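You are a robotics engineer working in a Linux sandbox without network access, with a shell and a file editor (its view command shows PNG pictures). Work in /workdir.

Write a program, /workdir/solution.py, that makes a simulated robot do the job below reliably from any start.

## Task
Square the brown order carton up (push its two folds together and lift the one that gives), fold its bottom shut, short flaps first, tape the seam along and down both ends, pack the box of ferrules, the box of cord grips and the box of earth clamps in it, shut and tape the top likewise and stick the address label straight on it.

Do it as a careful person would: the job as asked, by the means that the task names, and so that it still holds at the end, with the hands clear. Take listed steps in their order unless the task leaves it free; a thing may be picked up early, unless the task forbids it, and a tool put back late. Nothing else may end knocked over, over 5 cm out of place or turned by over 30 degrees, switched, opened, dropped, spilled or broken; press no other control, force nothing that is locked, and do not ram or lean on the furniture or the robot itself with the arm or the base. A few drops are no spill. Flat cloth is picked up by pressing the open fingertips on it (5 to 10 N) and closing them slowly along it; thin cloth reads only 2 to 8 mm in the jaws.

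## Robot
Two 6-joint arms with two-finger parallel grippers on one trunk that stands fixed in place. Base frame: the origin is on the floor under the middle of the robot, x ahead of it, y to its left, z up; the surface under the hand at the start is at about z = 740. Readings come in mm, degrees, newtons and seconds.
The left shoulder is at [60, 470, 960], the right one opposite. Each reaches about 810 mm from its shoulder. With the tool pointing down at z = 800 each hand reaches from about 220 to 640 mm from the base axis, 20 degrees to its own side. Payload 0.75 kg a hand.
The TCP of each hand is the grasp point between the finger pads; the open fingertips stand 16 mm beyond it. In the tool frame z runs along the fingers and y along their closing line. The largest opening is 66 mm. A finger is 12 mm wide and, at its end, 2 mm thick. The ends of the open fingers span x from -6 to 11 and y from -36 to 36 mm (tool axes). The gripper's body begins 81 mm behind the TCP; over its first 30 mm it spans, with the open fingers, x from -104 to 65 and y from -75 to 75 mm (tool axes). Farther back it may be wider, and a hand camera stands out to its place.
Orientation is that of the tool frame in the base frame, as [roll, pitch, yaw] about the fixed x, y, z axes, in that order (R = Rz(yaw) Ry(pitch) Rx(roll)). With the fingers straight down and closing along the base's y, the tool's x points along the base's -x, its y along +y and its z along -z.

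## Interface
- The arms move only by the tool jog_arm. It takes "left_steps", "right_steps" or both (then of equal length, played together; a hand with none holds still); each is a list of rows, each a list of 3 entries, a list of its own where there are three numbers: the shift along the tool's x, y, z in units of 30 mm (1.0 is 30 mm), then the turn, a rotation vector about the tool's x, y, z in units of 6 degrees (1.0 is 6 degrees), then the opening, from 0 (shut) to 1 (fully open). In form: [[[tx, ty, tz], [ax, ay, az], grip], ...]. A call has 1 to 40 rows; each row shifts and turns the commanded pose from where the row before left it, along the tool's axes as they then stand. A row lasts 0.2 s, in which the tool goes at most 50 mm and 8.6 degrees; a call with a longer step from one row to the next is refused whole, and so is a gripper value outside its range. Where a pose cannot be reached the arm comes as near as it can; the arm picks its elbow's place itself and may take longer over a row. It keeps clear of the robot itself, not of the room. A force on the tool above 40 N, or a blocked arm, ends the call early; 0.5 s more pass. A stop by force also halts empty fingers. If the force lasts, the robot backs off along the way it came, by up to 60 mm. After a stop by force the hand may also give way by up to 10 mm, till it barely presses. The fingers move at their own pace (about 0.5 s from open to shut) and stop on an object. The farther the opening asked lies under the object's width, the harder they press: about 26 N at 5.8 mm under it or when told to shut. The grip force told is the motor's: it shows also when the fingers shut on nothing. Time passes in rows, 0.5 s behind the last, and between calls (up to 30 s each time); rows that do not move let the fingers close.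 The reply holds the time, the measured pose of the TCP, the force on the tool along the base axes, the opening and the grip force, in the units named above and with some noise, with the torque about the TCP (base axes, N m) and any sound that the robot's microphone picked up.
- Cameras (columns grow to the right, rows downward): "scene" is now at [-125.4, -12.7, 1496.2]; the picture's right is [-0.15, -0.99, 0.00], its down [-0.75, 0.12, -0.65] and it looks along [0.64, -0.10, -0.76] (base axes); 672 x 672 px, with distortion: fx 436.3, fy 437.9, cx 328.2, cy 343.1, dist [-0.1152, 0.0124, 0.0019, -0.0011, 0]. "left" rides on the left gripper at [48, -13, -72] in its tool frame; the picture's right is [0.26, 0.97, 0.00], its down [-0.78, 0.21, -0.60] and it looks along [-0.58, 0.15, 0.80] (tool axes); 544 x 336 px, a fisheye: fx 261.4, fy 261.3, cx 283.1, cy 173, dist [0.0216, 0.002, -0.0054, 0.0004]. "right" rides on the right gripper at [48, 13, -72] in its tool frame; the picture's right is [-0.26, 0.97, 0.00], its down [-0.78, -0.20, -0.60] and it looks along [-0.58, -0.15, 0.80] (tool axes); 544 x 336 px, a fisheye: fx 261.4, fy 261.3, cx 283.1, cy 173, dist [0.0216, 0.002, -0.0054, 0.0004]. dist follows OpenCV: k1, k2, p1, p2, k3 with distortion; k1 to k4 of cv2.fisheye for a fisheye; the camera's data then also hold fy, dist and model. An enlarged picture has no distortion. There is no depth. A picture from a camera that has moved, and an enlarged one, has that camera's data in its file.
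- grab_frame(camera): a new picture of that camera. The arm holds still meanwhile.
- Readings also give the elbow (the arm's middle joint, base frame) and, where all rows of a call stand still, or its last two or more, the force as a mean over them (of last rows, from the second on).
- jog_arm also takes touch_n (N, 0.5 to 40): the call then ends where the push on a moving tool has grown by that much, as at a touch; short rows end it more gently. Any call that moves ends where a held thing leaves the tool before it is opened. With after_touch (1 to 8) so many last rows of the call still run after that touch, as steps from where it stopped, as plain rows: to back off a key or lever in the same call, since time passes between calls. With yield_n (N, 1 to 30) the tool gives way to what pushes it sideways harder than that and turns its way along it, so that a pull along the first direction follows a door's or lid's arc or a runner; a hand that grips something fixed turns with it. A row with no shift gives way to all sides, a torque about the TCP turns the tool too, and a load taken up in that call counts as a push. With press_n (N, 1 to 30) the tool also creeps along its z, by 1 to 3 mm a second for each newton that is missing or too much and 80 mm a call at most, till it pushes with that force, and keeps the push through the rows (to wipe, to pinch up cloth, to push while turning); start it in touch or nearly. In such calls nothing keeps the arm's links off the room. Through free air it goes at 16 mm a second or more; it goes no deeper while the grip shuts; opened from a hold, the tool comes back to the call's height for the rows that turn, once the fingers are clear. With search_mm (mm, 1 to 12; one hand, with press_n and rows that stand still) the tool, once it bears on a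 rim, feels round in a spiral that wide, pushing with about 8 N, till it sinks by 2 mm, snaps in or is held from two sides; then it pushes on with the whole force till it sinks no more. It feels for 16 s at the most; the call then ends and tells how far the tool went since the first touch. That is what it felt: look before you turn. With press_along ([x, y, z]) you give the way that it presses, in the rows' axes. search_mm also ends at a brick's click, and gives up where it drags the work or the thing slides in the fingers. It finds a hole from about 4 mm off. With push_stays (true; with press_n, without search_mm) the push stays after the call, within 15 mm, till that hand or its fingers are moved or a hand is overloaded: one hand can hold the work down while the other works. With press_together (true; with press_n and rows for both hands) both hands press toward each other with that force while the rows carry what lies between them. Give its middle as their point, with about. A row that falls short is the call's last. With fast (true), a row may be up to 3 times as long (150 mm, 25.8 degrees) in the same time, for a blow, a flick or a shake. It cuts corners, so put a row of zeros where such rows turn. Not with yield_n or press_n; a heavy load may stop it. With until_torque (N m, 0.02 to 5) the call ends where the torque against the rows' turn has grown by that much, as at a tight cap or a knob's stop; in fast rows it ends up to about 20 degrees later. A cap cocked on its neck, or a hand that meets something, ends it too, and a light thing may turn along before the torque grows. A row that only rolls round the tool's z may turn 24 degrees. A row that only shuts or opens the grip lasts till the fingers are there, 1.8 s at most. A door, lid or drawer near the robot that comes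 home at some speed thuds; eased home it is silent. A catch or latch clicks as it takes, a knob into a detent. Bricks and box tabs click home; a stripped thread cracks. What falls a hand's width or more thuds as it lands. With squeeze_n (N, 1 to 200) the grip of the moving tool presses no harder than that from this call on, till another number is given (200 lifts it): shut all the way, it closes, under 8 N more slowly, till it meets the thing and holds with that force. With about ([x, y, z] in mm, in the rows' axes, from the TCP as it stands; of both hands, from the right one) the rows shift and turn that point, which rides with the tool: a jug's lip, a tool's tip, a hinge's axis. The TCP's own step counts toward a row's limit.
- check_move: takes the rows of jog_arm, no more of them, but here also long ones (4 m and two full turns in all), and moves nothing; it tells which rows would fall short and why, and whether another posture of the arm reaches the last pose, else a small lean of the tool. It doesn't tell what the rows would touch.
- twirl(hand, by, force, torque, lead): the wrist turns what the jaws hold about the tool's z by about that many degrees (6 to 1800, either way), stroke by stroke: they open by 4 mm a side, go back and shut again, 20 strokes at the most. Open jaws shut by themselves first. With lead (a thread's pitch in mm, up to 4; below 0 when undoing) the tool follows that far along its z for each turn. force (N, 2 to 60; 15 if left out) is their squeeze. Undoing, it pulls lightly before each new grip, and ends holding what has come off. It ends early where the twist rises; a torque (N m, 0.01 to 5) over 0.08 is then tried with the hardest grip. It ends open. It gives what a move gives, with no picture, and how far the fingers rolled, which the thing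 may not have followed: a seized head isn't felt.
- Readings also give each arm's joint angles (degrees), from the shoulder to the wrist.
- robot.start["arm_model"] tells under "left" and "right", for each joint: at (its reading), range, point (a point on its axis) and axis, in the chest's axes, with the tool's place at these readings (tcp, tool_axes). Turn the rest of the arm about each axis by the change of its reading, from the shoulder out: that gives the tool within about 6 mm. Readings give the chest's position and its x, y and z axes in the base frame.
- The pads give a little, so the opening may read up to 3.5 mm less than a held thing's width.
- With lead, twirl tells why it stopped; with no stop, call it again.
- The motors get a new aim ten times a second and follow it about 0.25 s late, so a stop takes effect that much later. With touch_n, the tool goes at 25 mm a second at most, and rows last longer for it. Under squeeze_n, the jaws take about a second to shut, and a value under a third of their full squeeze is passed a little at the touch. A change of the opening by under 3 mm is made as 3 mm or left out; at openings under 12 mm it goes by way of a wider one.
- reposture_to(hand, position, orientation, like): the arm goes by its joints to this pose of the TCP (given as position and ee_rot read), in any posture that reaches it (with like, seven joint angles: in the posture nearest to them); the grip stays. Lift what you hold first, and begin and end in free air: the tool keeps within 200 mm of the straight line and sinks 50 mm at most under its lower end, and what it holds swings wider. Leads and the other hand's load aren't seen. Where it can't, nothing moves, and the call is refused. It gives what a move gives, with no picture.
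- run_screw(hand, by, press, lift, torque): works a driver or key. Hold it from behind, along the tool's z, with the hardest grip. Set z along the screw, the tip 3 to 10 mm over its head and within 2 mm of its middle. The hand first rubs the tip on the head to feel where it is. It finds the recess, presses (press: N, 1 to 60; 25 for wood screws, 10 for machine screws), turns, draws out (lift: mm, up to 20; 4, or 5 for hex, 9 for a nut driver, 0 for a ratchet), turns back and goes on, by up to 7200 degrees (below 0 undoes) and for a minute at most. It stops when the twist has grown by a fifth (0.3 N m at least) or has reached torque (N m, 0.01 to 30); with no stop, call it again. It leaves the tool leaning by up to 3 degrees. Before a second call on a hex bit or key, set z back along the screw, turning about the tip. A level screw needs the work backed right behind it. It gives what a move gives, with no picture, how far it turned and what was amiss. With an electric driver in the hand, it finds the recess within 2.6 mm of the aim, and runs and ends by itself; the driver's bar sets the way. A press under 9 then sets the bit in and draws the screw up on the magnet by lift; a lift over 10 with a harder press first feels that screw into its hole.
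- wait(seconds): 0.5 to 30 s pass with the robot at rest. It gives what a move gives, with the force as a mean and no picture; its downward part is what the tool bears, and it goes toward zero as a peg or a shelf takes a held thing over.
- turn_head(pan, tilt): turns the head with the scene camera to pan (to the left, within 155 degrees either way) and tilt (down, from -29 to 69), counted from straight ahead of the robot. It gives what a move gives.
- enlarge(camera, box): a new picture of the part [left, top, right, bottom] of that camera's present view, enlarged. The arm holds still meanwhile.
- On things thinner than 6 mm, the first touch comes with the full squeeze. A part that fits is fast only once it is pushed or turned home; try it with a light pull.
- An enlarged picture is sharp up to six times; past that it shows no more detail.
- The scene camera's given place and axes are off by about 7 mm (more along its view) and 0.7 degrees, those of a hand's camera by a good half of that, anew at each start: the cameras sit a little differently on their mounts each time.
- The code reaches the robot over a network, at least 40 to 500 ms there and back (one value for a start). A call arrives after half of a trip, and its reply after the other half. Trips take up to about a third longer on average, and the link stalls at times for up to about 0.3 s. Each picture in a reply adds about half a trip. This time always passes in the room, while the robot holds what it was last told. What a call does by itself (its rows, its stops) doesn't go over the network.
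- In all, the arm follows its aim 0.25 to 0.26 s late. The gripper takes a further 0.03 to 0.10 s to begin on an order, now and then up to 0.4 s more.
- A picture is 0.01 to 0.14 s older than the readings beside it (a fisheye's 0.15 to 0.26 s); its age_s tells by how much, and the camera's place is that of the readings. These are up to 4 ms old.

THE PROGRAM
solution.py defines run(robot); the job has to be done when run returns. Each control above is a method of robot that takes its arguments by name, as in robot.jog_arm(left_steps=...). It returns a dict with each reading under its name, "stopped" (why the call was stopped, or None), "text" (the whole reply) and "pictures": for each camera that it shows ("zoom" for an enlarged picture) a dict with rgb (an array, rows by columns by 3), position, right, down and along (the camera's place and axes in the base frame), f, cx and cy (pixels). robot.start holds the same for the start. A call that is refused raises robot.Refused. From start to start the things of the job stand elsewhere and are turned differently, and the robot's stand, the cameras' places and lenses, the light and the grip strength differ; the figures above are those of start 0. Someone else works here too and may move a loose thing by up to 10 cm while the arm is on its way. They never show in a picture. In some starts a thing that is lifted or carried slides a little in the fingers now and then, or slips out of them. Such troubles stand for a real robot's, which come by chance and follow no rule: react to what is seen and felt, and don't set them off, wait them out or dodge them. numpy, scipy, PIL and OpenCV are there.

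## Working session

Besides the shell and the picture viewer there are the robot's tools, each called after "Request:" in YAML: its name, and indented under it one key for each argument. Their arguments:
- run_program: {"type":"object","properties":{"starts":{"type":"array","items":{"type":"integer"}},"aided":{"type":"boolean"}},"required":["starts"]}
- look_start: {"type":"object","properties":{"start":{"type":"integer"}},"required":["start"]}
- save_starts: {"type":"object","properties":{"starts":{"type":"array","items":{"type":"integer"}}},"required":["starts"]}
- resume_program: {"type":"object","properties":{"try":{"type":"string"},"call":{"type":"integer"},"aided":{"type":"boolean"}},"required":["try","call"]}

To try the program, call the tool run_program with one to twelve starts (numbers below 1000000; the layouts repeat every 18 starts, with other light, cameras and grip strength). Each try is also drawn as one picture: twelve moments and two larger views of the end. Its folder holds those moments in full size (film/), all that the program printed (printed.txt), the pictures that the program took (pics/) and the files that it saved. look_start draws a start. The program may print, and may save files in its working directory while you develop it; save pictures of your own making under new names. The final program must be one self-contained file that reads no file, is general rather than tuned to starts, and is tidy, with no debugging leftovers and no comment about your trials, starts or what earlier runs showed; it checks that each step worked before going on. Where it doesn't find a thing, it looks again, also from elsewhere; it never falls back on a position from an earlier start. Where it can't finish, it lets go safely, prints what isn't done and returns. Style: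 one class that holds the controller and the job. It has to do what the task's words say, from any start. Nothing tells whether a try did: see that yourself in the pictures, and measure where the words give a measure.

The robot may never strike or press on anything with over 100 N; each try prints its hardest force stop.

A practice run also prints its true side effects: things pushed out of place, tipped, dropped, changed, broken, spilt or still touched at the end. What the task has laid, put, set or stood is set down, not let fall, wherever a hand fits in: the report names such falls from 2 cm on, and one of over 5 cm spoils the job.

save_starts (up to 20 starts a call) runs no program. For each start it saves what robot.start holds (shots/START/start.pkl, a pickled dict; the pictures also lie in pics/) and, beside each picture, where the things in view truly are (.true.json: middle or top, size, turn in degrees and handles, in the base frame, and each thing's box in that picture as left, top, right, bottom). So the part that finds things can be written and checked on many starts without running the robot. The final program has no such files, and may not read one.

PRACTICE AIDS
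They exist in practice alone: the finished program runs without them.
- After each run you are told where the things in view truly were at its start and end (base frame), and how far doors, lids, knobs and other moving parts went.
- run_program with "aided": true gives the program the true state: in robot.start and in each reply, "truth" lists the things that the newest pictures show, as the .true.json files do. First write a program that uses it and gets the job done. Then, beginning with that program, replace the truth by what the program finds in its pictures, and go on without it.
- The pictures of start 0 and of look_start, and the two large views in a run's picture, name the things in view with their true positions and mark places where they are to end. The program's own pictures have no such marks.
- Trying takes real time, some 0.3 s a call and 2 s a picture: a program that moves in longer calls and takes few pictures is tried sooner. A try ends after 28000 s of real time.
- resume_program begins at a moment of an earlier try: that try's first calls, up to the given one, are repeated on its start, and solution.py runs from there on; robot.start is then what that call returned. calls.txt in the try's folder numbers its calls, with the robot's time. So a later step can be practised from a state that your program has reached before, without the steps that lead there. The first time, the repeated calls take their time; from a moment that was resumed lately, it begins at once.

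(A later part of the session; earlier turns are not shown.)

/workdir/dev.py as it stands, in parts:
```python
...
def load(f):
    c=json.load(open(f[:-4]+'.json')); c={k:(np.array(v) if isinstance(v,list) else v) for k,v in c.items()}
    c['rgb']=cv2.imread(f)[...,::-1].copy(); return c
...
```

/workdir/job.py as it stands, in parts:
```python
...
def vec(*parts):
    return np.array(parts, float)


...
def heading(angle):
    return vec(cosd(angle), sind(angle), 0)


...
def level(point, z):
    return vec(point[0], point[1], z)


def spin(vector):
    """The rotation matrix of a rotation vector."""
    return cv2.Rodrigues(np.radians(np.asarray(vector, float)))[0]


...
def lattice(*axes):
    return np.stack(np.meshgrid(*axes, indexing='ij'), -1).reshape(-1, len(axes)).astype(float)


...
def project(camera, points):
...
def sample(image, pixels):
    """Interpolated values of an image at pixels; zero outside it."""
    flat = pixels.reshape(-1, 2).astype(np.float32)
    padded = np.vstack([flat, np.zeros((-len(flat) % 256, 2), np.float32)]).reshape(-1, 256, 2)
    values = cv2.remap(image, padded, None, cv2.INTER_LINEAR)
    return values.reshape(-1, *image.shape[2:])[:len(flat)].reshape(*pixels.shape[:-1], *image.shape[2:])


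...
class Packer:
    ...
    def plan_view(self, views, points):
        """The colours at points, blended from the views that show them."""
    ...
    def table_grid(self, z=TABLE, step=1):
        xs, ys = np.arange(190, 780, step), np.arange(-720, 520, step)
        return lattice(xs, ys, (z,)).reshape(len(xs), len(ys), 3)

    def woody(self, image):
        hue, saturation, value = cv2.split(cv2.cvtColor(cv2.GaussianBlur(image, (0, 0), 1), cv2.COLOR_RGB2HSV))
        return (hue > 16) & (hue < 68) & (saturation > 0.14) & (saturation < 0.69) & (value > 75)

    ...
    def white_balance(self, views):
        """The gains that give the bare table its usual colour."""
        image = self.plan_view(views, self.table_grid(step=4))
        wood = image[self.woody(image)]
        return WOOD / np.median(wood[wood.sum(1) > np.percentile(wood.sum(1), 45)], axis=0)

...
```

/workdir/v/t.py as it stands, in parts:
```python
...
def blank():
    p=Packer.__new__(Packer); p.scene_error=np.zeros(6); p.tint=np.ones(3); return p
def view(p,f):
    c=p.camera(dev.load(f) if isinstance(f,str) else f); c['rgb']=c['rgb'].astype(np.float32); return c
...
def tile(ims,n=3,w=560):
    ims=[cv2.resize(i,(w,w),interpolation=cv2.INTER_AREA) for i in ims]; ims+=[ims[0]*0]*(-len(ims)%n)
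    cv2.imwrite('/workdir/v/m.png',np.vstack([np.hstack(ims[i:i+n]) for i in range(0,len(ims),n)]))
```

```bash
cd /workdir && cat src/k_label.py src/z_run.py harness.py; cat v/t.py v/ed.py; ls runs/081_start3 runs/081_start3/pics | head -120
```

```text
    # ------------------------------------------------------------------ the label

    def see_label(self):
        for radius in (150, 280):
            label = self.find_label([self.look(self.label['centre'], radius)])
            if label:
                self.label = label
                self.mark_obstacles()
                return label
        raise RuntimeError('the label is not to be seen')

    def label_grasp(self, centre, yaw, choice, tilt, back=0, up=0):
        """The left fingertips on the near left corner of a label, one above it and one below."""
        turn, side = choice
        along = heading(yaw + turn)
        tip = centre - 36 * heading(yaw) + 16 * heading(yaw + 90) - back * along + up * Z
        return tip, frame(cosd(tilt) * along - sind(tilt) * Z, side * np.cross(Z, along)), 24

    def stick_label(self):
        self.locate()
        top, ahead, left = self.lid()
        spot, yaw = top + 33 * left, self.carton['yaw']
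        label = self.see_label()

        def poses(choice):
            return [self.label_grasp(label['centre'], label['yaw'], choice, 25, back) for back in (0, 45)]

        def lays(choice):
            return [self.label_grasp(spot, yaw, choice, 14, back, up) for back, up in ((0, 6), (0, 80), (45, 12))]

        choice = self.best_posture('left', ((choice, poses(choice)) for choice in itertools.product((-35, -45, -55, -65, -25), (1, -1))
                                            if self.best_posture('left', [(choice, lays(choice))], ('carton',))), ('feeder',))
        print(choice)
        if not choice:
            raise RuntimeError('the label is out of reach')
        self.travel(left=self.label_grasp(label['centre'], label['yaw'], choice, 25, 45, 10))
        self.settle('left')
        tip, axes, _ = poses(choice)[0]
        self.move(8, left=(tip, axes))
        self.grip('left', 0, 4)
        out = heading(label['yaw'])
        self.move(10, left=[(tip + up * Z - back * out, axes) for back, up in ((10, 15), (60, 60), (70, 130))])
        self.carried['left'] = (lattice((-14, 86), (-48, 16), (0, -45)) @ spin(label['yaw'] * Z).T) @ axes
        self.travel(left=(*self.label_grasp(spot, yaw, choice, 14, up=80)[:2], 0))
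        self.settle('left')
        self.look(spot, 150)
        self.move(6, rest=2, left=self.label_grasp(spot, yaw, choice, 14, up=30)[:2])
        self.look(spot, 150)
        self.move(4, rest=2, left=self.label_grasp(spot, yaw, choice, 14, up=7)[:2])
        self.look(spot, 150)
        axes = frame(-cosd(20) * Z + sind(20) * left, -left)
        self.travel(right=(spot + 28 * ahead + 50 * Z, axes, 30))
        self.move(6, right=[(spot + 28 * ahead + 10 * Z, axes), (spot + 28 * ahead + 2 * Z, axes, 30, -6 * Z)])
        self.look(spot, 150)
        self.grip('left', 12)
        self.move(6, left=[self.label_grasp(spot, yaw, choice, 14, back, up)[:2] for back, up in ((45, 10), (60, 60))])
        self.empty('left')
        self.park('left')
        self.look(spot, 150)
        self.move(6, right=[(spot - 28 * ahead + 2 * Z, axes, 30, -6 * Z)] * 2 + [(spot - 28 * ahead + 60 * Z, axes)])
        self.park()
        self.look(spot, 150)

    # ------------------------------------------------------------------ the job

    def empty(self, hand):
        self.holding[hand] = None
        self.carried[hand], self.lever[hand], self.load[hand] = np.zeros((0, 3)), np.zeros(3), (np.zeros(3), 0)

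    def let_go(self):
        """Backs both hands off, puts down what they hold and parks them."""
        for hand in SIDE:
            tip, axes = self.pose(hand)
            opening = 0 if self.holding[hand] else min(66, self.width(hand) + 12)
            ways = [(tip + back * axes[:, 2] + up * Z, axes, opening) for back, up in ((-40, 70), (-50, 20), (0, 50))]
            for attempt in [functools.partial(self.move, **{hand: way}) for way in ways if tip[2] < 1000]:
                if self.attempt(attempt):
                    break
        for hand, held in self.holding.items():
            if held:
                self.attempt(self.put_gun_back if held == 'gun' else functools.partial(self.set_box_down, hand, *held[1:]))
        for hand in SIDE:
            self.attempt(functools.partial(self.park, hand))

    def attempt(self, action):
        try:
            action()
        except (RuntimeError, self.robot.Refused) as trouble:
            print(trouble)
            return False
        return True

    def close_top(self):
        self.push_carton(self.taping_site()[1])
        self.fold_flaps()

    def steps(self):
        return [('finding the things', self.survey), ('squaring the carton up', self.square),
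                ('standing it bottom up', self.stand), ('folding its bottom', self.fold_flaps),
                ('taping its bottom', self.tape), ('turning it over', self.turn_over),
                *[(f'packing the {name}', functools.partial(self.pack, name)) for name in BOXES],
                ('folding its top', self.close_top), ('taping its top', self.tape), ('sticking the label on', self.stick_label)]

    def work(self):
        steps = self.steps()
        for done, (_, step) in enumerate(steps):
            for _ in range(3):
                if self.attempt(step):
                    break
                self.let_go()
            else:
                print('Not done: ' + ', '.join(name for name, _ in steps[done:]))
                return
        print('The carton is packed, taped and labelled.')


def run(robot):
    Packer(robot).work()
import sys, os, pickle, time, traceback, glob
import numpy as np, cv2
import job
from job import *
np.set_printoptions(precision=1, suppress=True, linewidth=220, legacy='1.25')
class Spy:
    def __init__(s,robot,d): s.r=robot; s.d=d; s.start=robot.start; s.Refused=robot.Refused
    def __getattr__(s,n):
        f=getattr(s.r,n)
        def g(**k):
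            d=s.d; d.calls+=1
            try: r=f(**k)
            except s.r.Refused as e: print('   ! refused',n,str(e)[:160]); raise
            if r.get('pictures') and 'truth' in r:
                t=r['truth']; d.truth={x['name']:x for x in (t['things'] if isinstance(t,dict) else t)}
            extra=[l for l in r['text'].split('\n') if l.startswith(('stopped','heard','right hand out','left hand out')) or 'reach' in l]
            if extra and not all(l in('heard: rip','heard: snap') for l in extra): print(f'   ! #{d.calls}',' | '.join(extra).split('; the commanded')[0].replace('the force on the tool changed by as much as was asked','touch')[:170]+(' '+extra[-1] if len(extra)>1 and extra[-1].startswith('heard') else ''))
            return r
        return g
class Dev(Packer):
    def __init__(s,robot):
        s.calls=0; s.truth={}; s.stage=0
        super().__init__(Spy(robot,s))
        if s.now['clock']>0:
            k=s.key(); f=min(glob.glob('/workdir/ck/*.pkl'),key=lambda f:sum(abs(float(a)-float(b)) for a,b in zip(f[12:-4].split('_'),k.split('_'))))
            now=s.now; s.__dict__.update(pickle.load(open(f,'rb'))); s.now=now; print('resumed',f[12:],k,'stage',s.stage)
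    def key(s): return '%.1f_%.0f_%.0f_%.0f'%(s.now['clock'],*s.now['left_position'][:2],s.now['right_position'][0])
    def keep(s,name=''):
        s.now=s.robot.wait(seconds=.5)
        d={k:v for k,v in s.__dict__.items() if k not in('robot','now','view','last')}
        if 'overview' in d: d['overview']=dict(d['overview'],rgb=np.zeros(d['overview']['rgb'].shape[:2],bool))
        pickle.dump(d,open(f'/workdir/ck/{s.key()}.pkl','wb')); print(f'== {name} done: call {s.calls} t={s.now["clock"]:.0f}',flush=True)
    def tell(s,h):
        p,R=s.pose(h); c,Rc=s.target(h)
        print(f"   #{s.calls} {h[0].upper()}",p,'err',p-c,turn_of(R@Rc.T),'w',s.width(h),s.now[h+'_gripper_force'],'q',s.joints(h).round().astype(int))
    def true_carton(s):
        T={k.replace('brown order carton','').strip():v for k,v in s.truth.items() if k.startswith('brown order carton')}
        o=''; c=T.get(''); th=T['left wall']['now'] if 'left wall' in T else 180-T['back wall']['now'] if 'back wall' in T else None
        if c:
            f=vec(*c['centre']); lie=s.carton['lie']; t=th or s.carton['angle']
            if c['tilt']<45: y=c['yaw']+90; C=f+70*cosd(t)*heading(c['yaw'])
            elif lie=='side': y=np.nan; C=f-72*Y
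            else:
                y=wrap(c['yaw'],180); C=f-72*np.cross(Z,heading(y))+70*cosd(t)*heading(c['yaw'])
            o=f"err {(s.carton['centre']-C)[:2]} {s.carton['yaw']-y:.1f} z{f[2]:.0f} tilt {c['tilt']}"
        return o+f' th {th} '+' '.join(f"{k[0]}{k.split()[1][0].upper()}{v['now']:.0f}" for k,v in sorted(T.items()) if 'flap' in k and abs(v['now'])>3)
    def fit_carton(s,view,guess,reach,swing,loose):
        k,q=super().fit_carton(view,guess,reach,swing,loose); old=getattr(s,'carton',None); s.carton=k
        print(f"   #{s.calls} {k['lie']}",k['centre'][:2],f"yaw {k['yaw']:.1f} ang {k['angle']:.0f}",np.round(k['flaps']).astype(int),f'q{q:.2f} |',s.true_carton()); s.carton=old
        s.draw(view,outline(carton_faces(k),view['position'])[0]); return k,q
    def draw(s,view,pts,name=''):
        im=np.clip(view['rgb'][...,::-1],0,255).astype(np.uint8).copy()
        for u in project(view,pts): cv2.circle(im,tuple(int(x) for x in np.round(u)),1,(255,0,0),-1)
        cv2.imwrite(f'fit{s.calls:04d}{name}.jpg',im)
    def calibrate(s,views,flat):
        pickle.dump([dict(v,rgb=np.clip(v['rgb'],0,255).astype(np.uint8)) for v in views],open('views.pkl','wb'))
        r=super().calibrate(views,flat); print('   cal',r,s.scene_error,s.offset['left'],s.offset['right']); return r
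    def survey(s):
        super().survey(); print('   gun',s.gun['centre'][:2],round(s.gun['yaw']),'tray',s.tray['centre'][:2],round(s.tray['yaw']),'label',s.label['centre'][:2],round(s.label['yaw']),'near/far',s.near,s.far,'cloth' in s.obstacles)
    def thing(s,k): return next((v for n,v in s.truth.items() if k in n),None)
    def true_hold(s):
        g=s.thing('tape gun')
        if not g: return ''
        import dev
        tip,ax=s.pose('right'); c,G=dev.gunpose([g],ax@s.hold[1].T); z=G.T@ax
        return f"true tip {G.T@(tip-c)} lean {np.degrees(np.arctan2(z[0,2],-z[2,2])):.1f} roller err {c+G@ROLLER-tip-ax@s.lever['right']}"
    def see_hold(s):
        try: super().see_hold()
        finally:
            tip,ax=s.pose('right'); print(f'   #{s.calls} hold',s.hold[0],round(np.degrees(np.arcsin(s.hold[1][0,2])),1),'w',s.width('right'),s.true_hold())
            s.draw(s.last,tip+(np.vstack(GUN_PARTS)-s.hold[0])@s.hold[1]@ax.T)
    def look(s,*a): s.last=super().look(*a); return s.last
    def roll(s,*p,**k):
        try: r=super().roll(*p,**k); return r
        finally:
            if any(p[-1][3:]): print(f'   #{s.calls} roll',p[-1],'miss',s.miss('right'),'drift',s.drift,'dq',(s.joints('right')-s.goal['right'][0]),s.heard.replace('heard: ',''))
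    def see_tape(s):
        r=super().see_tape(); print('   tape',r,s.taped); return r
    def find_box(s,view,name,*a,**k):
        b=super().find_box(view,name,*a,**k); t=s.thing('box of '+name)
        print(f"   #{s.calls} {name} q{b['quality']:.2f}",b['centre'][:2],t and ((b['centre']-t['centre'])[:2],round(wrap(b['yaw']-t['yaw'],180))))
        if b['quality']<.5: s.draw(view,outline(block_faces(b['centre'],b['yaw'],BOXES[name])[:1],view['position'],4)[0])
        return b
    def put_in(s,h,name):
        w=s.width(h); super().put_in(h,name); s.park(); s.look(level(s.carton['centre'],820),180); t=s.thing('box of '+name)
        print('   in',h,w,t and ((t['centre']-level(s.carton['centre'],740))@spin(Z*s.carton['yaw']),t['yaw'],t['tilt']))
    def attempt(s,f):
        try: f(); return True
        except (RuntimeError,s.robot.Refused) as e:
            tb=[x for x in traceback.extract_tb(e.__traceback__) if x.filename.endswith('job.py')]
            print(f'FAILED #{s.calls}',e,[(x.name,x.lineno) for x in tb][-4:]); return False
    def go(s,upto=99,tries=2,stages=None):
        if 'gun' in s.obstacles: del s.obstacles['gun']; s.mark_obstacles()
        for i,(name,f) in enumerate((stages or s.steps())[:upto+1]):
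            if i<s.stage: continue
            for k in range(tries):
                if s.attempt(f): break
                [s.tell(h) for h in SIDE]; s.let_go()
            else: return False
            s.stage=i+1; s.keep(name)
        return True
import sys; sys.path.insert(0,'/workdir')
from job import *
import dev, glob, time, pickle
np.set_printoptions(precision=1,suppress=True,linewidth=200)
def blank():
    p=Packer.__new__(Packer); p.scene_error=np.zeros(6); p.tint=np.ones(3); return p
def view(p,f):
    c=p.camera(dev.load(f) if isinstance(f,str) else f); c['rgb']=c['rgb'].astype(np.float32); return c
def draw(v,pts,txt=''):
    im=np.clip(v['rgb'][...,::-1],0,255).astype(np.uint8).copy()
    for u in project(v,pts): cv2.circle(im,tuple(np.round(u).astype(int)),1,(255,0,0),-1)
    cv2.putText(im,txt,(4,18),0,.55,(0,0,255),2); return cv2.resize(im,(672,672))
def tile(ims,n=3,w=560):
    ims=[cv2.resize(i,(w,w),interpolation=cv2.INTER_AREA) for i in ims]; ims+=[ims[0]*0]*(-len(ims)%n)
    cv2.imwrite('/workdir/v/m.png',np.vstack([np.hstack(ims[i:i+n]) for i in range(0,len(ims),n)]))
def sub(p,*pairs):
    p='/workdir/'+p; s=open(p).read()
    for a,b in pairs:
        assert a in s,(p,a)
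        s=s.replace(a,b)
    open(p,'w').write(s)
def cut(p,a,b,new):
    p='/workdir/'+p; s=open(p).read(); i=s.index(a); j=s.index(b,i+1) if b else len(s)
    open(p,'w').write(s[:i]+new+s[j:])
runs/081_start3:
calls.txt
film
film.png
fit0063.jpg
fit0065.jpg
fit0071.jpg
fit0072.jpg
fit0073.jpg
fit0074.jpg
fit0076.jpg
fit0077.jpg
fit0081.jpg
fit0082.jpg
fit0083.jpg
fit0085.jpg
fit0091.jpg
fit0092.jpg
fit0093.jpg
fit0094.jpg
fit0096.jpg
fit0097.jpg
fit0121.jpg
fit0122.jpg
fit0124.jpg
fit0125.jpg
fit0127.jpg
fit0128.jpg
fit0130.jpg
fit0131.jpg
fit0133.jpg
fit0134.jpg
fit0137.jpg
fit0138.jpg
fit0140.jpg
fit0141.jpg
fit0143.jpg
fit0144.jpg
fit0153.jpg
fit0154.jpg
pics
printed.txt
solution.py

runs/081_start3/pics:
082_zoom.json
082_zoom.png
084_zoom.json
084_zoom.png
092_zoom.json
092_zoom.png
093_zoom.json
093_zoom.png
094_zoom.json
094_zoom.png
095_zoom.json
095_zoom.png
097_zoom.json
097_zoom.png
098_zoom.json
098_zoom.png
103_zoom.json
103_zoom.png
104_zoom.json
104_zoom.png
106_zoom.json
106_zoom.png
108_zoom.json
108_zoom.png
115_zoom.json
115_zoom.png
116_zoom.json
116_zoom.png
117_zoom.json
117_zoom.png
118_zoom.json
118_zoom.png
121_zoom.json
121_zoom.png
122_zoom.json
122_zoom.png
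151_zoom.json
151_zoom.png
152_zoom.json
152_zoom.png
154_zoom.json
154_zoom.png
155_zoom.json
155_zoom.png
158_zoom.json
158_zoom.png
159_zoom.json
159_zoom.png
161_zoom.json
161_zoom.png
162_zoom.json
162_zoom.png
164_zoom.json
164_zoom.png
165_zoom.json
165_zoom.png
169_zoom.json
169_zoom.png
170_zoom.json
170_zoom.png
172_zoom.json
172_zoom.png
173_zoom.json
173_zoom.png
175_zoom.json
175_zoom.png
176_zoom.json
176_zoom.png
187_zoom.json
187_zoom.png
188_zoom.json
188_zoom.png
```

```bash
cd /workdir && cat runs/081_start3/printed.txt | cut -c1-200 | head -70; nproc; free -g
```

```text
resumed 128.8_300_469_302.pkl 128.8_300_469_302 stage 1
   #63 tube [ 400.  -166.3] yaw 14.7 ang 2 [0 0 0 0] q0.37 | err [-3.1  1.3] -0.3 z742 tilt 0 th 2.0 
   #65 tube [ 400.1 -166.7] yaw 14.8 ang 2 [0 0 0 0] q0.37 | err [-3.   0.9] -0.2 z742 tilt 0 th 2.0 
   #71 tube [ 329.2 -175.1] yaw 4.8 ang 2 [0 0 0 0] q0.17 | err [-1.8  1.5] -0.2 z742 tilt 0 th 2.0 
   #72 tube [ 267.2 -179.5] yaw 0.4 ang 2 [0 0 0 0] q0.23 | err [-63.8  -2.8] -4.6 z742 tilt 0 th 2.0 
   #73 tube [ 267.2 -178.4] yaw 0.2 ang 2 [0 0 0 0] q0.20 | err [-63.8  -1.7] -4.8 z742 tilt 0 th 2.0 
   #74 tube [ 267.2 -179.5] yaw 0.4 ang 2 [0 0 0 0] q0.23 | err [-63.8  -2.8] -4.6 z742 tilt 0 th 2.0 
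   #76 tube [ 267.2 -176.5] yaw 0.4 ang 2 [0 0 0 0] q0.22 | err [-63.8   0.2] -4.6 z742 tilt 0 th 2.0 
   #77 tube [ 267.2 -176.9] yaw 0.4 ang 2 [0 0 0 0] q0.24 | err [-63.8  -0.2] -4.6 z742 tilt 0 th 2.0 
   #81 tube [ 316.1 -173.8] yaw 5.5 ang 2 [0 0 0 0] q0.26 | err [-73.2  -4.2] -0.5 z742 tilt 0 th 2.0 
   #82 tube [ 385.6 -168.6] yaw 5.6 ang 2 [0 0 0 0] q0.38 | err [-3.7  0.9] -0.4 z742 tilt 0 th 2.0 
   #83 tube [ 385.6 -169. ] yaw 5.6 ang 2 [0 0 0 0] q0.36 | err [-3.7  0.6] -0.4 z742 tilt 0 th 2.0 
   #85 tube [ 385.6 -169. ] yaw 5.6 ang 2 [0 0 0 0] q0.34 | err [-3.7  0.6] -0.4 z742 tilt 0 th 2.0 
   #91 tube [ 322.4 -173.3] yaw 0.8 ang 2 [0 0 0 0] q0.12 | err [-1.6  1.7] 0.8 z742 tilt 0 th 2.0 
   #92 tube [ 267.2 -171.4] yaw 0.2 ang 2 [0 0 0 0] q0.26 | err [-56.8   3.6] 0.2 z742 tilt 0 th 2.0 
   #93 tube [ 267.2 -171.4] yaw 0.2 ang 2 [0 0 0 0] q0.23 | err [-56.8   3.6] 0.2 z742 tilt 0 th 2.0 
   #94 tube [ 267.2 -171.4] yaw 0.2 ang 2 [0 0 0 0] q0.26 | err [-56.8   3.6] 0.2 z742 tilt 0 th 2.0 
   #96 tube [ 267.2 -176.8] yaw 0.2 ang 2 [0 0 0 0] q0.21 | err [-56.8  -1.8] 0.2 z742 tilt 0 th 2.0 
   #97 tube [ 267.2 -176.8] yaw 0.2 ang 2 [0 0 0 0] q0.23 | err [-56.8  -1.8] 0.2 z742 tilt 0 th 2.0 
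   ! #101 stopped in row 10 (right hand): the force on the tool passed its limit at 59 N (the readings are from after the stop)
   ! #102 stopped in row 5 (right hand): the force on the tool passed its limit at 40 N (the readings are from after the stop)
   ! #103 stopped in row 5 (right hand): the force on the tool passed its limit at 52 N (the readings are from after the stop)
   ! #104 stopped in row 4 (right hand): the force on the tool passed its limit at 50 N (the readings are from after the stop)
   #121 tube [280.2 -64. ] yaw 1.6 ang 87 [0 0 0 0] q0.22 | err [-40.6  88. ] 2.6 z742 tilt 0 th 2.0 
   #121 tube [ 281.7 -108.8] yaw -0.6 ang 67 [0 0 0 0] q0.09 | err [-39.   43.2] 0.4 z742 tilt 0 th 2.0 
   #121 tube [ 235.7 -153.4] yaw -0.4 ang 33 [0 0 0 0] q0.15 | err [-85.1  -1.5] 0.6 z742 tilt 0 th 2.0 
   #121 tube [ 267.6 -147.1] yaw 0.2 ang 2 [0 0 0 0] q0.21 | err [-53.2   4.8] 1.2 z742 tilt 0 th 2.0 
   #122 tube [344.7 -61.7] yaw -0.6 ang 85 [0 0 0 0] q0.29 | err [23.9 90.2] 0.4 z742 tilt 0 th 2.0 
   #122 tube [212.1 -37.1] yaw -0.4 ang 67 [0 0 0 0] q0.19 | err [-108.7  114.8] 0.6 z742 tilt 0 th 2.0 
   #122 tube [ 231.8 -154.9] yaw -0.4 ang 37 [0 0 0 0] q0.15 | err [-89.  -3.] 0.6 z742 tilt 0 th 2.0 
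   #122 tube [ 267.6 -151.8] yaw 0.1 ang 2 [0 0 0 0] q0.24 | err [-53.2   0.2] 1.1 z742 tilt 0 th 2.0 
== squaring the carton up done: call 123 t=260
   #124 tube [344.7 -62.5] yaw -0.6 ang 85 [0 0 0 0] q0.27 | err [23.9 89.5] 0.4 z742 tilt 0 th 2.0 
   #125 tube [277.4 -61.9] yaw -0.5 ang 86 [0 0 0 0] q0.27 | err [-43.4  90.1] 0.5 z742 tilt 0 th 2.0 
   #127 tube [284.3 -62. ] yaw 0.1 ang 86 [0 0 0 0] q0.24 | err [-36.5  90. ] 1.1 z742 tilt 0 th 2.0 
   #128 tube [344.7 -61.9] yaw -0.9 ang 85 [0 0 0 0] q0.28 | err [23.9 90.1] 0.1 z742 tilt 0 th 2.0 
   #130 tube [356.7 -61.5] yaw 0.5 ang 86 [0 0 0 0] q0.26 | err [35.9 90.5] 1.5 z742 tilt 0 th 2.0 
   #131 tube [280.  -62.7] yaw 0.9 ang 86 [0 0 0 0] q0.26 | err [-40.7  89.2] 1.9 z742 tilt 0 th 2.0 
   #133 tube [277. -62.] yaw -0.5 ang 86 [0 0 0 0] q0.26 | err [-43.7  90. ] 0.5 z742 tilt 0 th 2.0 
   #134 tube [344.3 -61.2] yaw -0.4 ang 85 [0 0 0 0] q0.27 | err [23.5 90.7] 0.6 z742 tilt 0 th 2.0 
FAILED #134 a thing does not stay where it is seen [('stand', 988), ('approach', 486)]
   #134 L [ 298.3  469.1 1052.8] err [-2.7 -0.9 -2.6] [ 0.1  0.7 -0.1] w 65.7 0.1 q [  0 -22 111   0  92   0]
   #134 R [138.5 -82.1 916.4] err [-0.3  0.1  0.7] [-0.1  0.   0.3] w 66.0 0.0 q [109  20 121 -76  77  55]
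   #137 tube [344.3 -62.7] yaw -0.6 ang 86 [0 0 0 0] q0.27 | err [23.5 89.2] 0.4 z742 tilt 0 th 2.0 
   #138 tube [277.  -61.7] yaw -0.6 ang 85 [0 0 0 0] q0.27 | err [-43.7  90.2] 0.4 z742 tilt 0 th 2.0 
   #140 tube [277.  -61.7] yaw -0.6 ang 85 [0 0 0 0] q0.24 | err [-43.7  90.2] 0.4 z742 tilt 0 th 2.0 
   #141 tube [344.7 -61.7] yaw -0.6 ang 85 [0 0 0 0] q0.27 | err [23.9 90.2] 0.4 z742 tilt 0 th 2.0 
   #143 tube [344.3 -60.2] yaw -0.4 ang 85 [0 0 0 0] q0.25 | err [23.5 91.7] 0.6 z742 tilt 0 th 2.0 
   #144 tube [344.2 -61.7] yaw -0.6 ang 85 [0 0 0 0] q0.27 | err [23.4 90.2] 0.4 z742 tilt 0 th 2.0 
   #153 legs [ 368.  -159.9] yaw 8.0 ang 85 [0 0 0 0] q0.05 | err [47.2 -7.9] 9.0 z742 tilt 0 th 2.0 
   #153 tube [344.5 -62.5] yaw -0.6 ang 85 [0 0 0 0] q0.26 | err [23.8 89.5] 0.4 z742 tilt 0 th 2.0 
   #154 legs [287.2 -39.6] yaw 1.5 ang 88 [0 0 0 0] q0.18 | err [-33.5 112.3] 2.5 z742 tilt 0 th 2.0 
   #154 tube [277.3 -61.7] yaw -0.6 ang 86 [0 0 0 0] q0.27 | err [-43.5  90.2] 0.4 z742 tilt 0 th 2.0 
FAILED #154 the carton does not stand [('stand', 1006)]
   #154 L [ 297.8  468.7 1052.7] err [-3.3 -1.3 -2.7] [ 0.1  0.7 -0.2] w 65.7 0.0 q [  0 -22 111   0  92   0]
   #154 R [ 300.  -470.4 1060.2] err [-1.  -0.4  4.8] [-0.3 -0.9  0.6] w 66.0 0.0 q [  0 -23 110   0  92   0]
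2
               total        used        free      shared  buff/cache   available
Mem:               3           0           3           0           0           3
Swap:              0           0           0
```

View /workdir/runs/081_start3/pics/092_zoom.png

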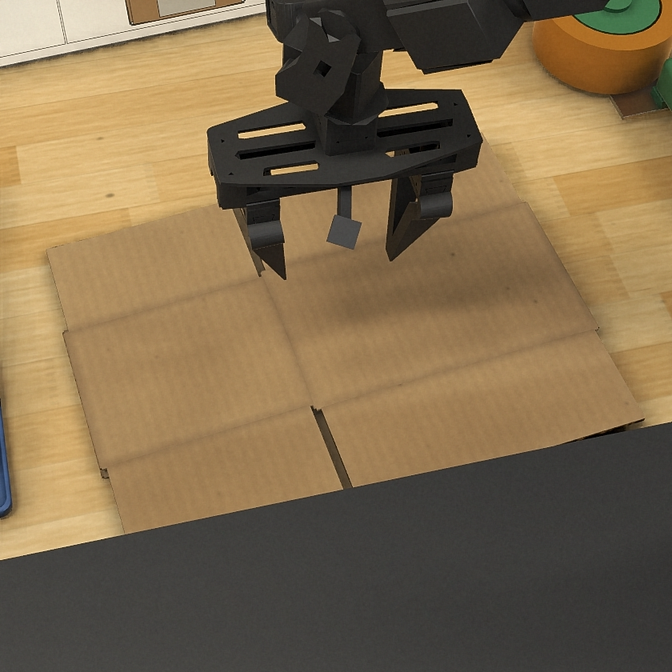

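```bash
cd /workdir && ls shots/3 shots/3/pics; cat shots/3/pics/000_scene.true.json | head -c 1500; ls ck; grep -n "def load" -A12 dev.py; ls runs/0{78,79,80}*
```

```text
shots/3:
pics
start.pkl

shots/3/pics:
000_left.json
000_left.png
000_left.true.json
000_right.json
000_right.png
000_right.true.json
000_scene.json
000_scene.png
000_scene.true.json
{"time_s": 0.0, "things": [{"name": "brown order carton", "centre": [385.0, -100.0, 742.0], "size": [200.0, 111.0, 4.0], "yaw": -75.0, "tilt": 0, "foot_top_z": [740.0, 743.0]}, {"name": "box of ferrules", "centre": [299.0, 115.0, 765.0], "size": [100.0, 50.0, 42.0], "yaw": -87.0, "tilt": 0, "foot_top_z": [744.0, 786.0], "box": [258, 384, 309, 415]}, {"name": "brown order carton inside", "top": [337.0, -113.0, 813.0], "size": [188.0, 128.0], "yaw": -75.0}, {"name": "box of cord grips", "centre": [391.0, 115.0, 766.0], "size": [85.0, 55.0, 45.0], "yaw": -94.0, "tilt": 0, "foot_top_z": [744.0, 789.0], "box": [266, 345, 310, 381]}, {"name": "box of earth clamps", "centre": [483.0, 115.0, 764.0], "size": [110.0, 48.0, 40.0], "yaw": -88.0, "tilt": 0, "foot_top_z": [744.0, 784.0], "box": [268, 318, 318, 345]}, {"name": "address label", "centre": [470.0, 266.0, 815.0], "size": [64.0, 100.0, 0.0], "yaw": -87.0, "tilt": 0, "foot_top_z": [814.0, 816.0], "box": [208, 302, 242, 336]}, {"name": "order tray", "centre": [391.0, 115.0, 745.0], "size": [140.0, 290.0, 11.0], "yaw": -90.0, "tilt": 0, "foot_top_z": [740.0, 751.0], "box": [248, 317, 324, 429]}, {"name": "brown order carton left bottom flap", "centre": [293.0, -93.0, 748.0], "handles": [[272.0, -122.0, 749.0]], "moves": "turns", "axis": [0.26, -0.97, 0.03], "pivot": [327.0, -84.0, 748.0], "now": 0.0, "shut_open": [90.0, 0.0], "box": [348, 391, 419, 433]}, {"name": "brown order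 carton front bottom flap", "centre": [297.0, -124.0, 74128.8_300_469_302.pkl
260.4_298_461_305.pkl
125:def load(f):
126-    c=json.load(open(f[:-4]+'.json')); c={k:(np.array(v) if isinstance(v,list) else v) for k,v in c.items()}
127-    c['rgb']=cv2.imread(f)[...,::-1].copy(); return c
128-def campose(h,eye,target,up):
129-    sg=1 if h=='right' else -1
130-    Cr=np.column_stack([A(-0.26*sg,0.97,0),A(-0.78,-0.2*sg,-0.6),A(-0.58,-0.15*sg,0.8)])
131-    u,_,vt=np.linalg.svd(Cr); Cr=u@vt
132-    al=unit(np.asarray(target,float)-eye); dn=unit(-np.asarray(up,float)+al*np.dot(up,al)); rt=np.cross(dn,al)
133-    R=np.column_stack([rt,dn,al])@Cr.T
134-    return np.asarray(eye,float)-R@A(48,13*sg,-72),R
135-LIM=A([-175,175],[-104,70],[2,178],[-175,175],[-105,126],[-175,175])
136-def fk(h,q):
137-    sg=1 if h=='right' else -1
--
246:def loaded(h,p,R,F,flip=False):
247-    q=ik(h,p,R,flip); assert q is not None,(h,p)
248-    dq=np.degrees(jac(h,q)[:3].T@np.asarray(F,float)/KJ)
249-    return fk(h,q+dq)[:2]
250-def tip(p,R): return (p-16*R[:,2],R)
251-def sd(a): return np.sin(np.radians(a))
252-def cd(a): return np.cos(np.radians(a))
253-def heading(a): return A(cd(a),sd(a),0)
254-def _tipat(s,h): p,R=s.pose(h); return p+16*R[:,2]
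255-Dev.tipat=_tipat
256-def _carton(s):
257-    T={x['name'].replace('brown order carton','').strip():x for x in things(s.truth) if 'brown order carton' in x['name']}
258-    th=T['left wall']['now'] if 'left wall' in T else 180-T['back wall']['now'] if 'back wall' in T else None
runs/078_start3:
calls.txt
film
film.png
fit0010.jpg
pics
printed.txt
solution.py
views.pkl

runs/079_start3:
calls.txt
film
film.png
fit0010.jpg
fit0061.jpg
pics
printed.txt
solution.py
views.pkl

runs/080_start3:
calls.txt
film
film.png
pics
printed.txt
solution.py
```

```bash
cd /workdir && cat > v/col.py <<'E'
from t import *
import json
ims=[]
for n in range(18):
    p=blank(); v=view(p,f'/workdir/shots/{n}/pics/000_scene.png')
    tint=p.white_balance([v]); v['rgb']=(v['rgb']*tint).astype(np.float32)
    T=json.load(open(f'/workdir/shots/{n}/pics/000_scene.true.json'))['things']
    c=[t for t in T if t['name']=='brown order carton'][0]
    C=vec(*c['centre'])+70*heading(c['yaw']); 
    pts=level(C,748)+lattice(np.linspace(-60,110,20),np.linspace(-160,160,30),(0,))@spin(Z*(c['yaw']+90)).T
    sm=cv2.GaussianBlur(v['rgb'],(0,0),1)
    col=sample(sm,project(v,pts)); col=col[col.max(1)>100]
    im=p.plan_view([dict(v,rgb=sm)],p.table_grid(step=4)); g=p.table_grid(step=4)
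    loc=(g-C)@spin(Z*(c['yaw']+90)); w=im[p.woody(im)&~((abs(loc[...,0])<140)&(abs(loc[...,1])<185))]
    def st(x):
        h=cv2.cvtColor(x[None].astype(np.float32),cv2.COLOR_RGB2HSV)[0]
        l=np.log(x); a=l[:,0]-l[:,1]; b=l[:,1]-l[:,2]
        return ' '.join(str(np.round(np.percentile(y,[5,50,95]),d)) for y,d in ((h[:,0],0),(100*h[:,1],0),(h[:,2],0)))
    print(n,'card',st(col),'| wood',st(w),tint*100)
E
cd v && python3 col.py
```

```text
0 card [32. 33. 33.] [49. 50. 51.] [160. 172. 177.] | wood [31. 36. 38.] [19. 50. 59.] [104. 192. 233.] [100.9 103.4  98. ]
1 card [31. 32. 33.] [48. 50. 51.] [131. 164. 178.] | wood [31. 36. 41.] [18. 47. 59.] [ 87. 187. 227.] [107.7 107.2 105.9]/workdir/v/col.py:17: RuntimeWarning: divide by zero encountered in log
  l=np.log(x); a=l[:,0]-l[:,1]; b=l[:,1]-l[:,2]
/workdir/v/col.py:17: RuntimeWarning: invalid value encountered in subtract
  l=np.log(x); a=l[:,0]-l[:,1]; b=l[:,1]-l[:,2]
Traceback (most recent call last):
  File "/workdir/v/col.py", line 8, in <module>
    c=[t for t in T if t['name']=='brown order carton'][0]
      ~~~~~~~~~~~~~~~~~~~~~~~~~~~~~~~~~~~~~~~~~~~~~~~~~^^^
IndexError: list index out of range
```

```bash
cd /workdir && cat v/dry.py | head -70; for r in 043 044 052 055 067 074 076; do echo $r $(ls runs/${r}_start3/pics | grep zoom.png | tr '\n' ' '); done
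```

```text
import sys; sys.path.insert(0,'/workdir')
from job import *
import pickle, traceback, copy, time
np.set_printoptions(precision=0,suppress=True,linewidth=200)
LAY=pickle.load(open('/workdir/v/layouts.pkl','rb'))
LAY[4]['near']=300; LAY[15]['carton'].update(centre=vec(510,-223,0),yaw=-10)
import os; V=os.environ.get('V')
class R:
    class Refused(Exception): pass
    start={h+'_joint angles':np.insert(PARK,2,0) for h in SIDE}
    def wait(s,seconds): return s.start
class Dry(Packer):
    def __init__(s,n):
        super().__init__(R()); L=copy.deepcopy(LAY[n]); s.L=L; s.adrift=set()
        for k in('gun','tray','label','near','far','carton'): setattr(s,k,L[k])
        del s.obstacles['unknown']; s.obstacles.update(L['obstacles'])
        if not any('leaflet' in k for k in s.obstacles) or n==17:
            s.far=max(s.carton['centre'][0]+190,600)
            for back in (0,30,60,90): s.obstacles[f'leaflet {back}']=(vec(s.far+back+60,s.tray['centre'][1]-200,800+2.3*back),0,60,212)
        s.mark_obstacles(); s.note_carton(s.carton); s.overview={'position':vec(-125,-12,1496)}; s.rows=0; s.low={}; s.w={}
        if len(L['boxes'])<3: L['boxes']={k:dict(centre=level(s.tray['centre']+e*92*heading(s.tray['yaw']),744+BOXES[k][2]),yaw=s.tray['yaw']+90) for k,e in zip(BOXES,(-1,0,1))}
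    def joints(s,h): return s.goal[h][0] if hasattr(s,'goal') else PARK
    def width(s,h): return s.w.get(h,22)
    def play(s,paths,**o):
        s.rows+=max(map(len,paths.values()))+3
        for h,p in paths.items():
            last=s.goal[h][0]
            for q,w,f in p:
                tip,ax,J,_=arm_chain(h,q); P=np.vstack([hand_hull(h,round(w)),s.carried[h]])@ax.T+tip
                for name,(top,yaw,a,b) in s.obstacles.items():
                    if name=='carton' or (name=='tray' and len(s.packed)==3): continue
                    l=(P-top)@spin(Z*yaw); g=np.c_[abs(l[:,:2])-(a,b),l[:,2]]; d=(np.linalg.norm(np.maximum(g,0),axis=1)+np.minimum(g.max(1),0)).min()
                    if d<8: k=h[0]+':'+name[:4]; s.low[k]=min(s.low.get(k,99),round(d))
                if abs(q-last).max()>20: s.low[h[0]+':jump']=max(s.low.get(h[0]+':jump',0),round(abs(q-last).max()))
                if q[2]<20: s.low[h[0]+':q3']=round(min(s.low.get(h[0]+':q3',99),q[2]))
                last=q
            s.goal[h]=p[-1]
            if V: print('   ',traceback.extract_stack()[-3].name,traceback.extract_stack()[-3].lineno,h[0],len(p),forward(h,last)[0],last)
        s.heard+='rip'; return True
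    def settle(s,*h): pass
    def look(s,*a): pass
    def locate(s,*states,loose=None,reach=0,swing=0,**e): return s.note_carton({**s.carton,**e,**(states[0] if states else {})})
    def wedge_long_flap(s,f): super().wedge_long_flap(f); s.carton['flaps'][f]=50
    def see_gun(s): s.w['right']=22; return s.gun
    def see_label(s): return s.label
    def see_hold(s):
        place = vec(450, min(s.carton['centre'][1] - 150, -300), 950)
        s.travel(right=s.gun_pose(place, heading(bearing(place - s.overview['position'])), 62))
    def see_tape(s): return True,True
    def see_box(s,n): s.w={h:BOXES[n][1] for h in SIDE}; return s.boxes.setdefault(n,s.L['boxes'][n])
    def put_in(s,h,n): s.low['by']=h[0]; super().put_in(h,n)
    def hand_over(s,n): s.low['handover']=1; super().hand_over(n)
if __name__=='__main__':
  for n in map(int,sys.argv[1:]) if sys.argv[1:] else range(18):
    d=Dry(n); out=[]; t=time.time()
    for i,(name,f) in enumerate(d.steps()[1:]):
        d.low={}; V=os.environ.get('V')==str(i+1)
        try: f()
        except RuntimeError as e:
            tb=[x for x in traceback.extract_tb(e.__traceback__) if x.name not in('move','travel','route','<module>','approach','roll','park')]
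            out.append(f'[{i+1} FAIL {tb[-1].name}:{tb[-1].lineno} {e}]')
            if i+1<5 and i+1!=4: break
            for h in SIDE: d.goal[h]=(PARK,66,np.zeros(3)); d.empty(h)
            d.mark_obstacles()
            if i+1==4: d.carton['flaps']=[90]*4
            if i+1==5: d.carton.update(lie='upright',flaps=[0]*4,centre=vec(385,d.tray_edge()-192,0))
        skip={4:('r:roll','r:hand'),10:('r:roll','r:hand'),11:('l:feed',),6:(':tray',),7:(':tray',),8:(':tray',)}.get(i+1,())
        low={k:v for k,v in d.low.items() if not any(x in k for x in skip)}
        if low: out.append(f'{i+1}:'+','.join(f'{k}={v}' for k,v in low.items()))
    print(n,f'{d.rows*.2:.0f}s/{time.time()-t:.0f}',' '.join(out),flush=True)
043 064_zoom.png 066_zoom.png 069_zoom.png 073_zoom.png 076_zoom.png 078_zoom.png 080_zoom.png 083_zoom.png 086_zoom.png 088_zoom.png
044 072_zoom.png 076_zoom.png 079_zoom.png 081_zoom.png 084_zoom.png 086_zoom.png 089_zoom.png 091_zoom.png 094_zoom.png 096_zoom.png 098_zoom.png 101_zoom.png
052 181_zoom.png 186_zoom.png 189_zoom.png 193_zoom.png 195_zoom.png 198_zoom.png 200_zoom.png 202_zoom.png 207_zoom.png 209_zoom.png 211_zoom.png 213_zoom.png 215_zoom.png
055 192_zoom.png 195_zoom.png 197_zoom.png 200_zoom.png 202_zoom.png 204_zoom.png 206_zoom.png 209_zoom.png 212_zoom.png 214_zoom.png 216_zoom.png 218_zoom.png 220_zoom.png 224_zoom.png 226_zoom.png 228_zoom.png
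067 300_zoom.png 302_zoom.png 304_zoom.png 306_zoom.png 308_zoom.png 310_zoom.png 312_zoom.png 314_zoom.png 316_zoom.png 318_zoom.png 321_zoom.png
074 344_zoom.png 349_zoom.png 351_zoom.png 354_zoom.png 356_zoom.png 361_zoom.png 363_zoom.png 365_zoom.png 368_zoom.png
076 369_zoom.png 372_zoom.png 377_zoom.png 387_zoom.png 391_zoom.png 393_zoom.png 397_zoom.png 408_zoom.png 412_zoom.png 414_zoom.png 418_zoom.png 428_zoom.png 432_zoom.png 434_zoom.png 439_zoom.png
```

```bash
cd /workdir && cat > v/col2.py <<'E'
from t import *
ck=pickle.load(open('/workdir/ck/128.8_300_469_302.pkl','rb'))
fs=['081_start3/pics/092','081_start3/pics/152','043_start3/pics/088','044_start3/pics/101','055_start3/pics/228','074_start3/pics/368']
ims=[]
for f in fs:
    p=blank(); v=view(p,f'/workdir/runs/{f}_zoom.png'); im=(v['rgb']*ck['tint']).astype(np.float32)
    sm=cv2.GaussianBlur(im,(0,0),1.5)
    h,s,val=cv2.split(cv2.cvtColor(sm,cv2.COLOR_RGB2HSV))
    ims+=[np.clip(im[...,::-1],0,255).astype(np.uint8), cv2.applyColorMap(np.clip((h-27)*255/13,0,255).astype(np.uint8),cv2.COLORMAP_JET), cv2.applyColorMap(np.clip((s-.38)*255/.24,0,255).astype(np.uint8),cv2.COLORMAP_JET)]
tile(ims,6,320)
E
cd v && python3 col2.py
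```

```text
(no output)
```

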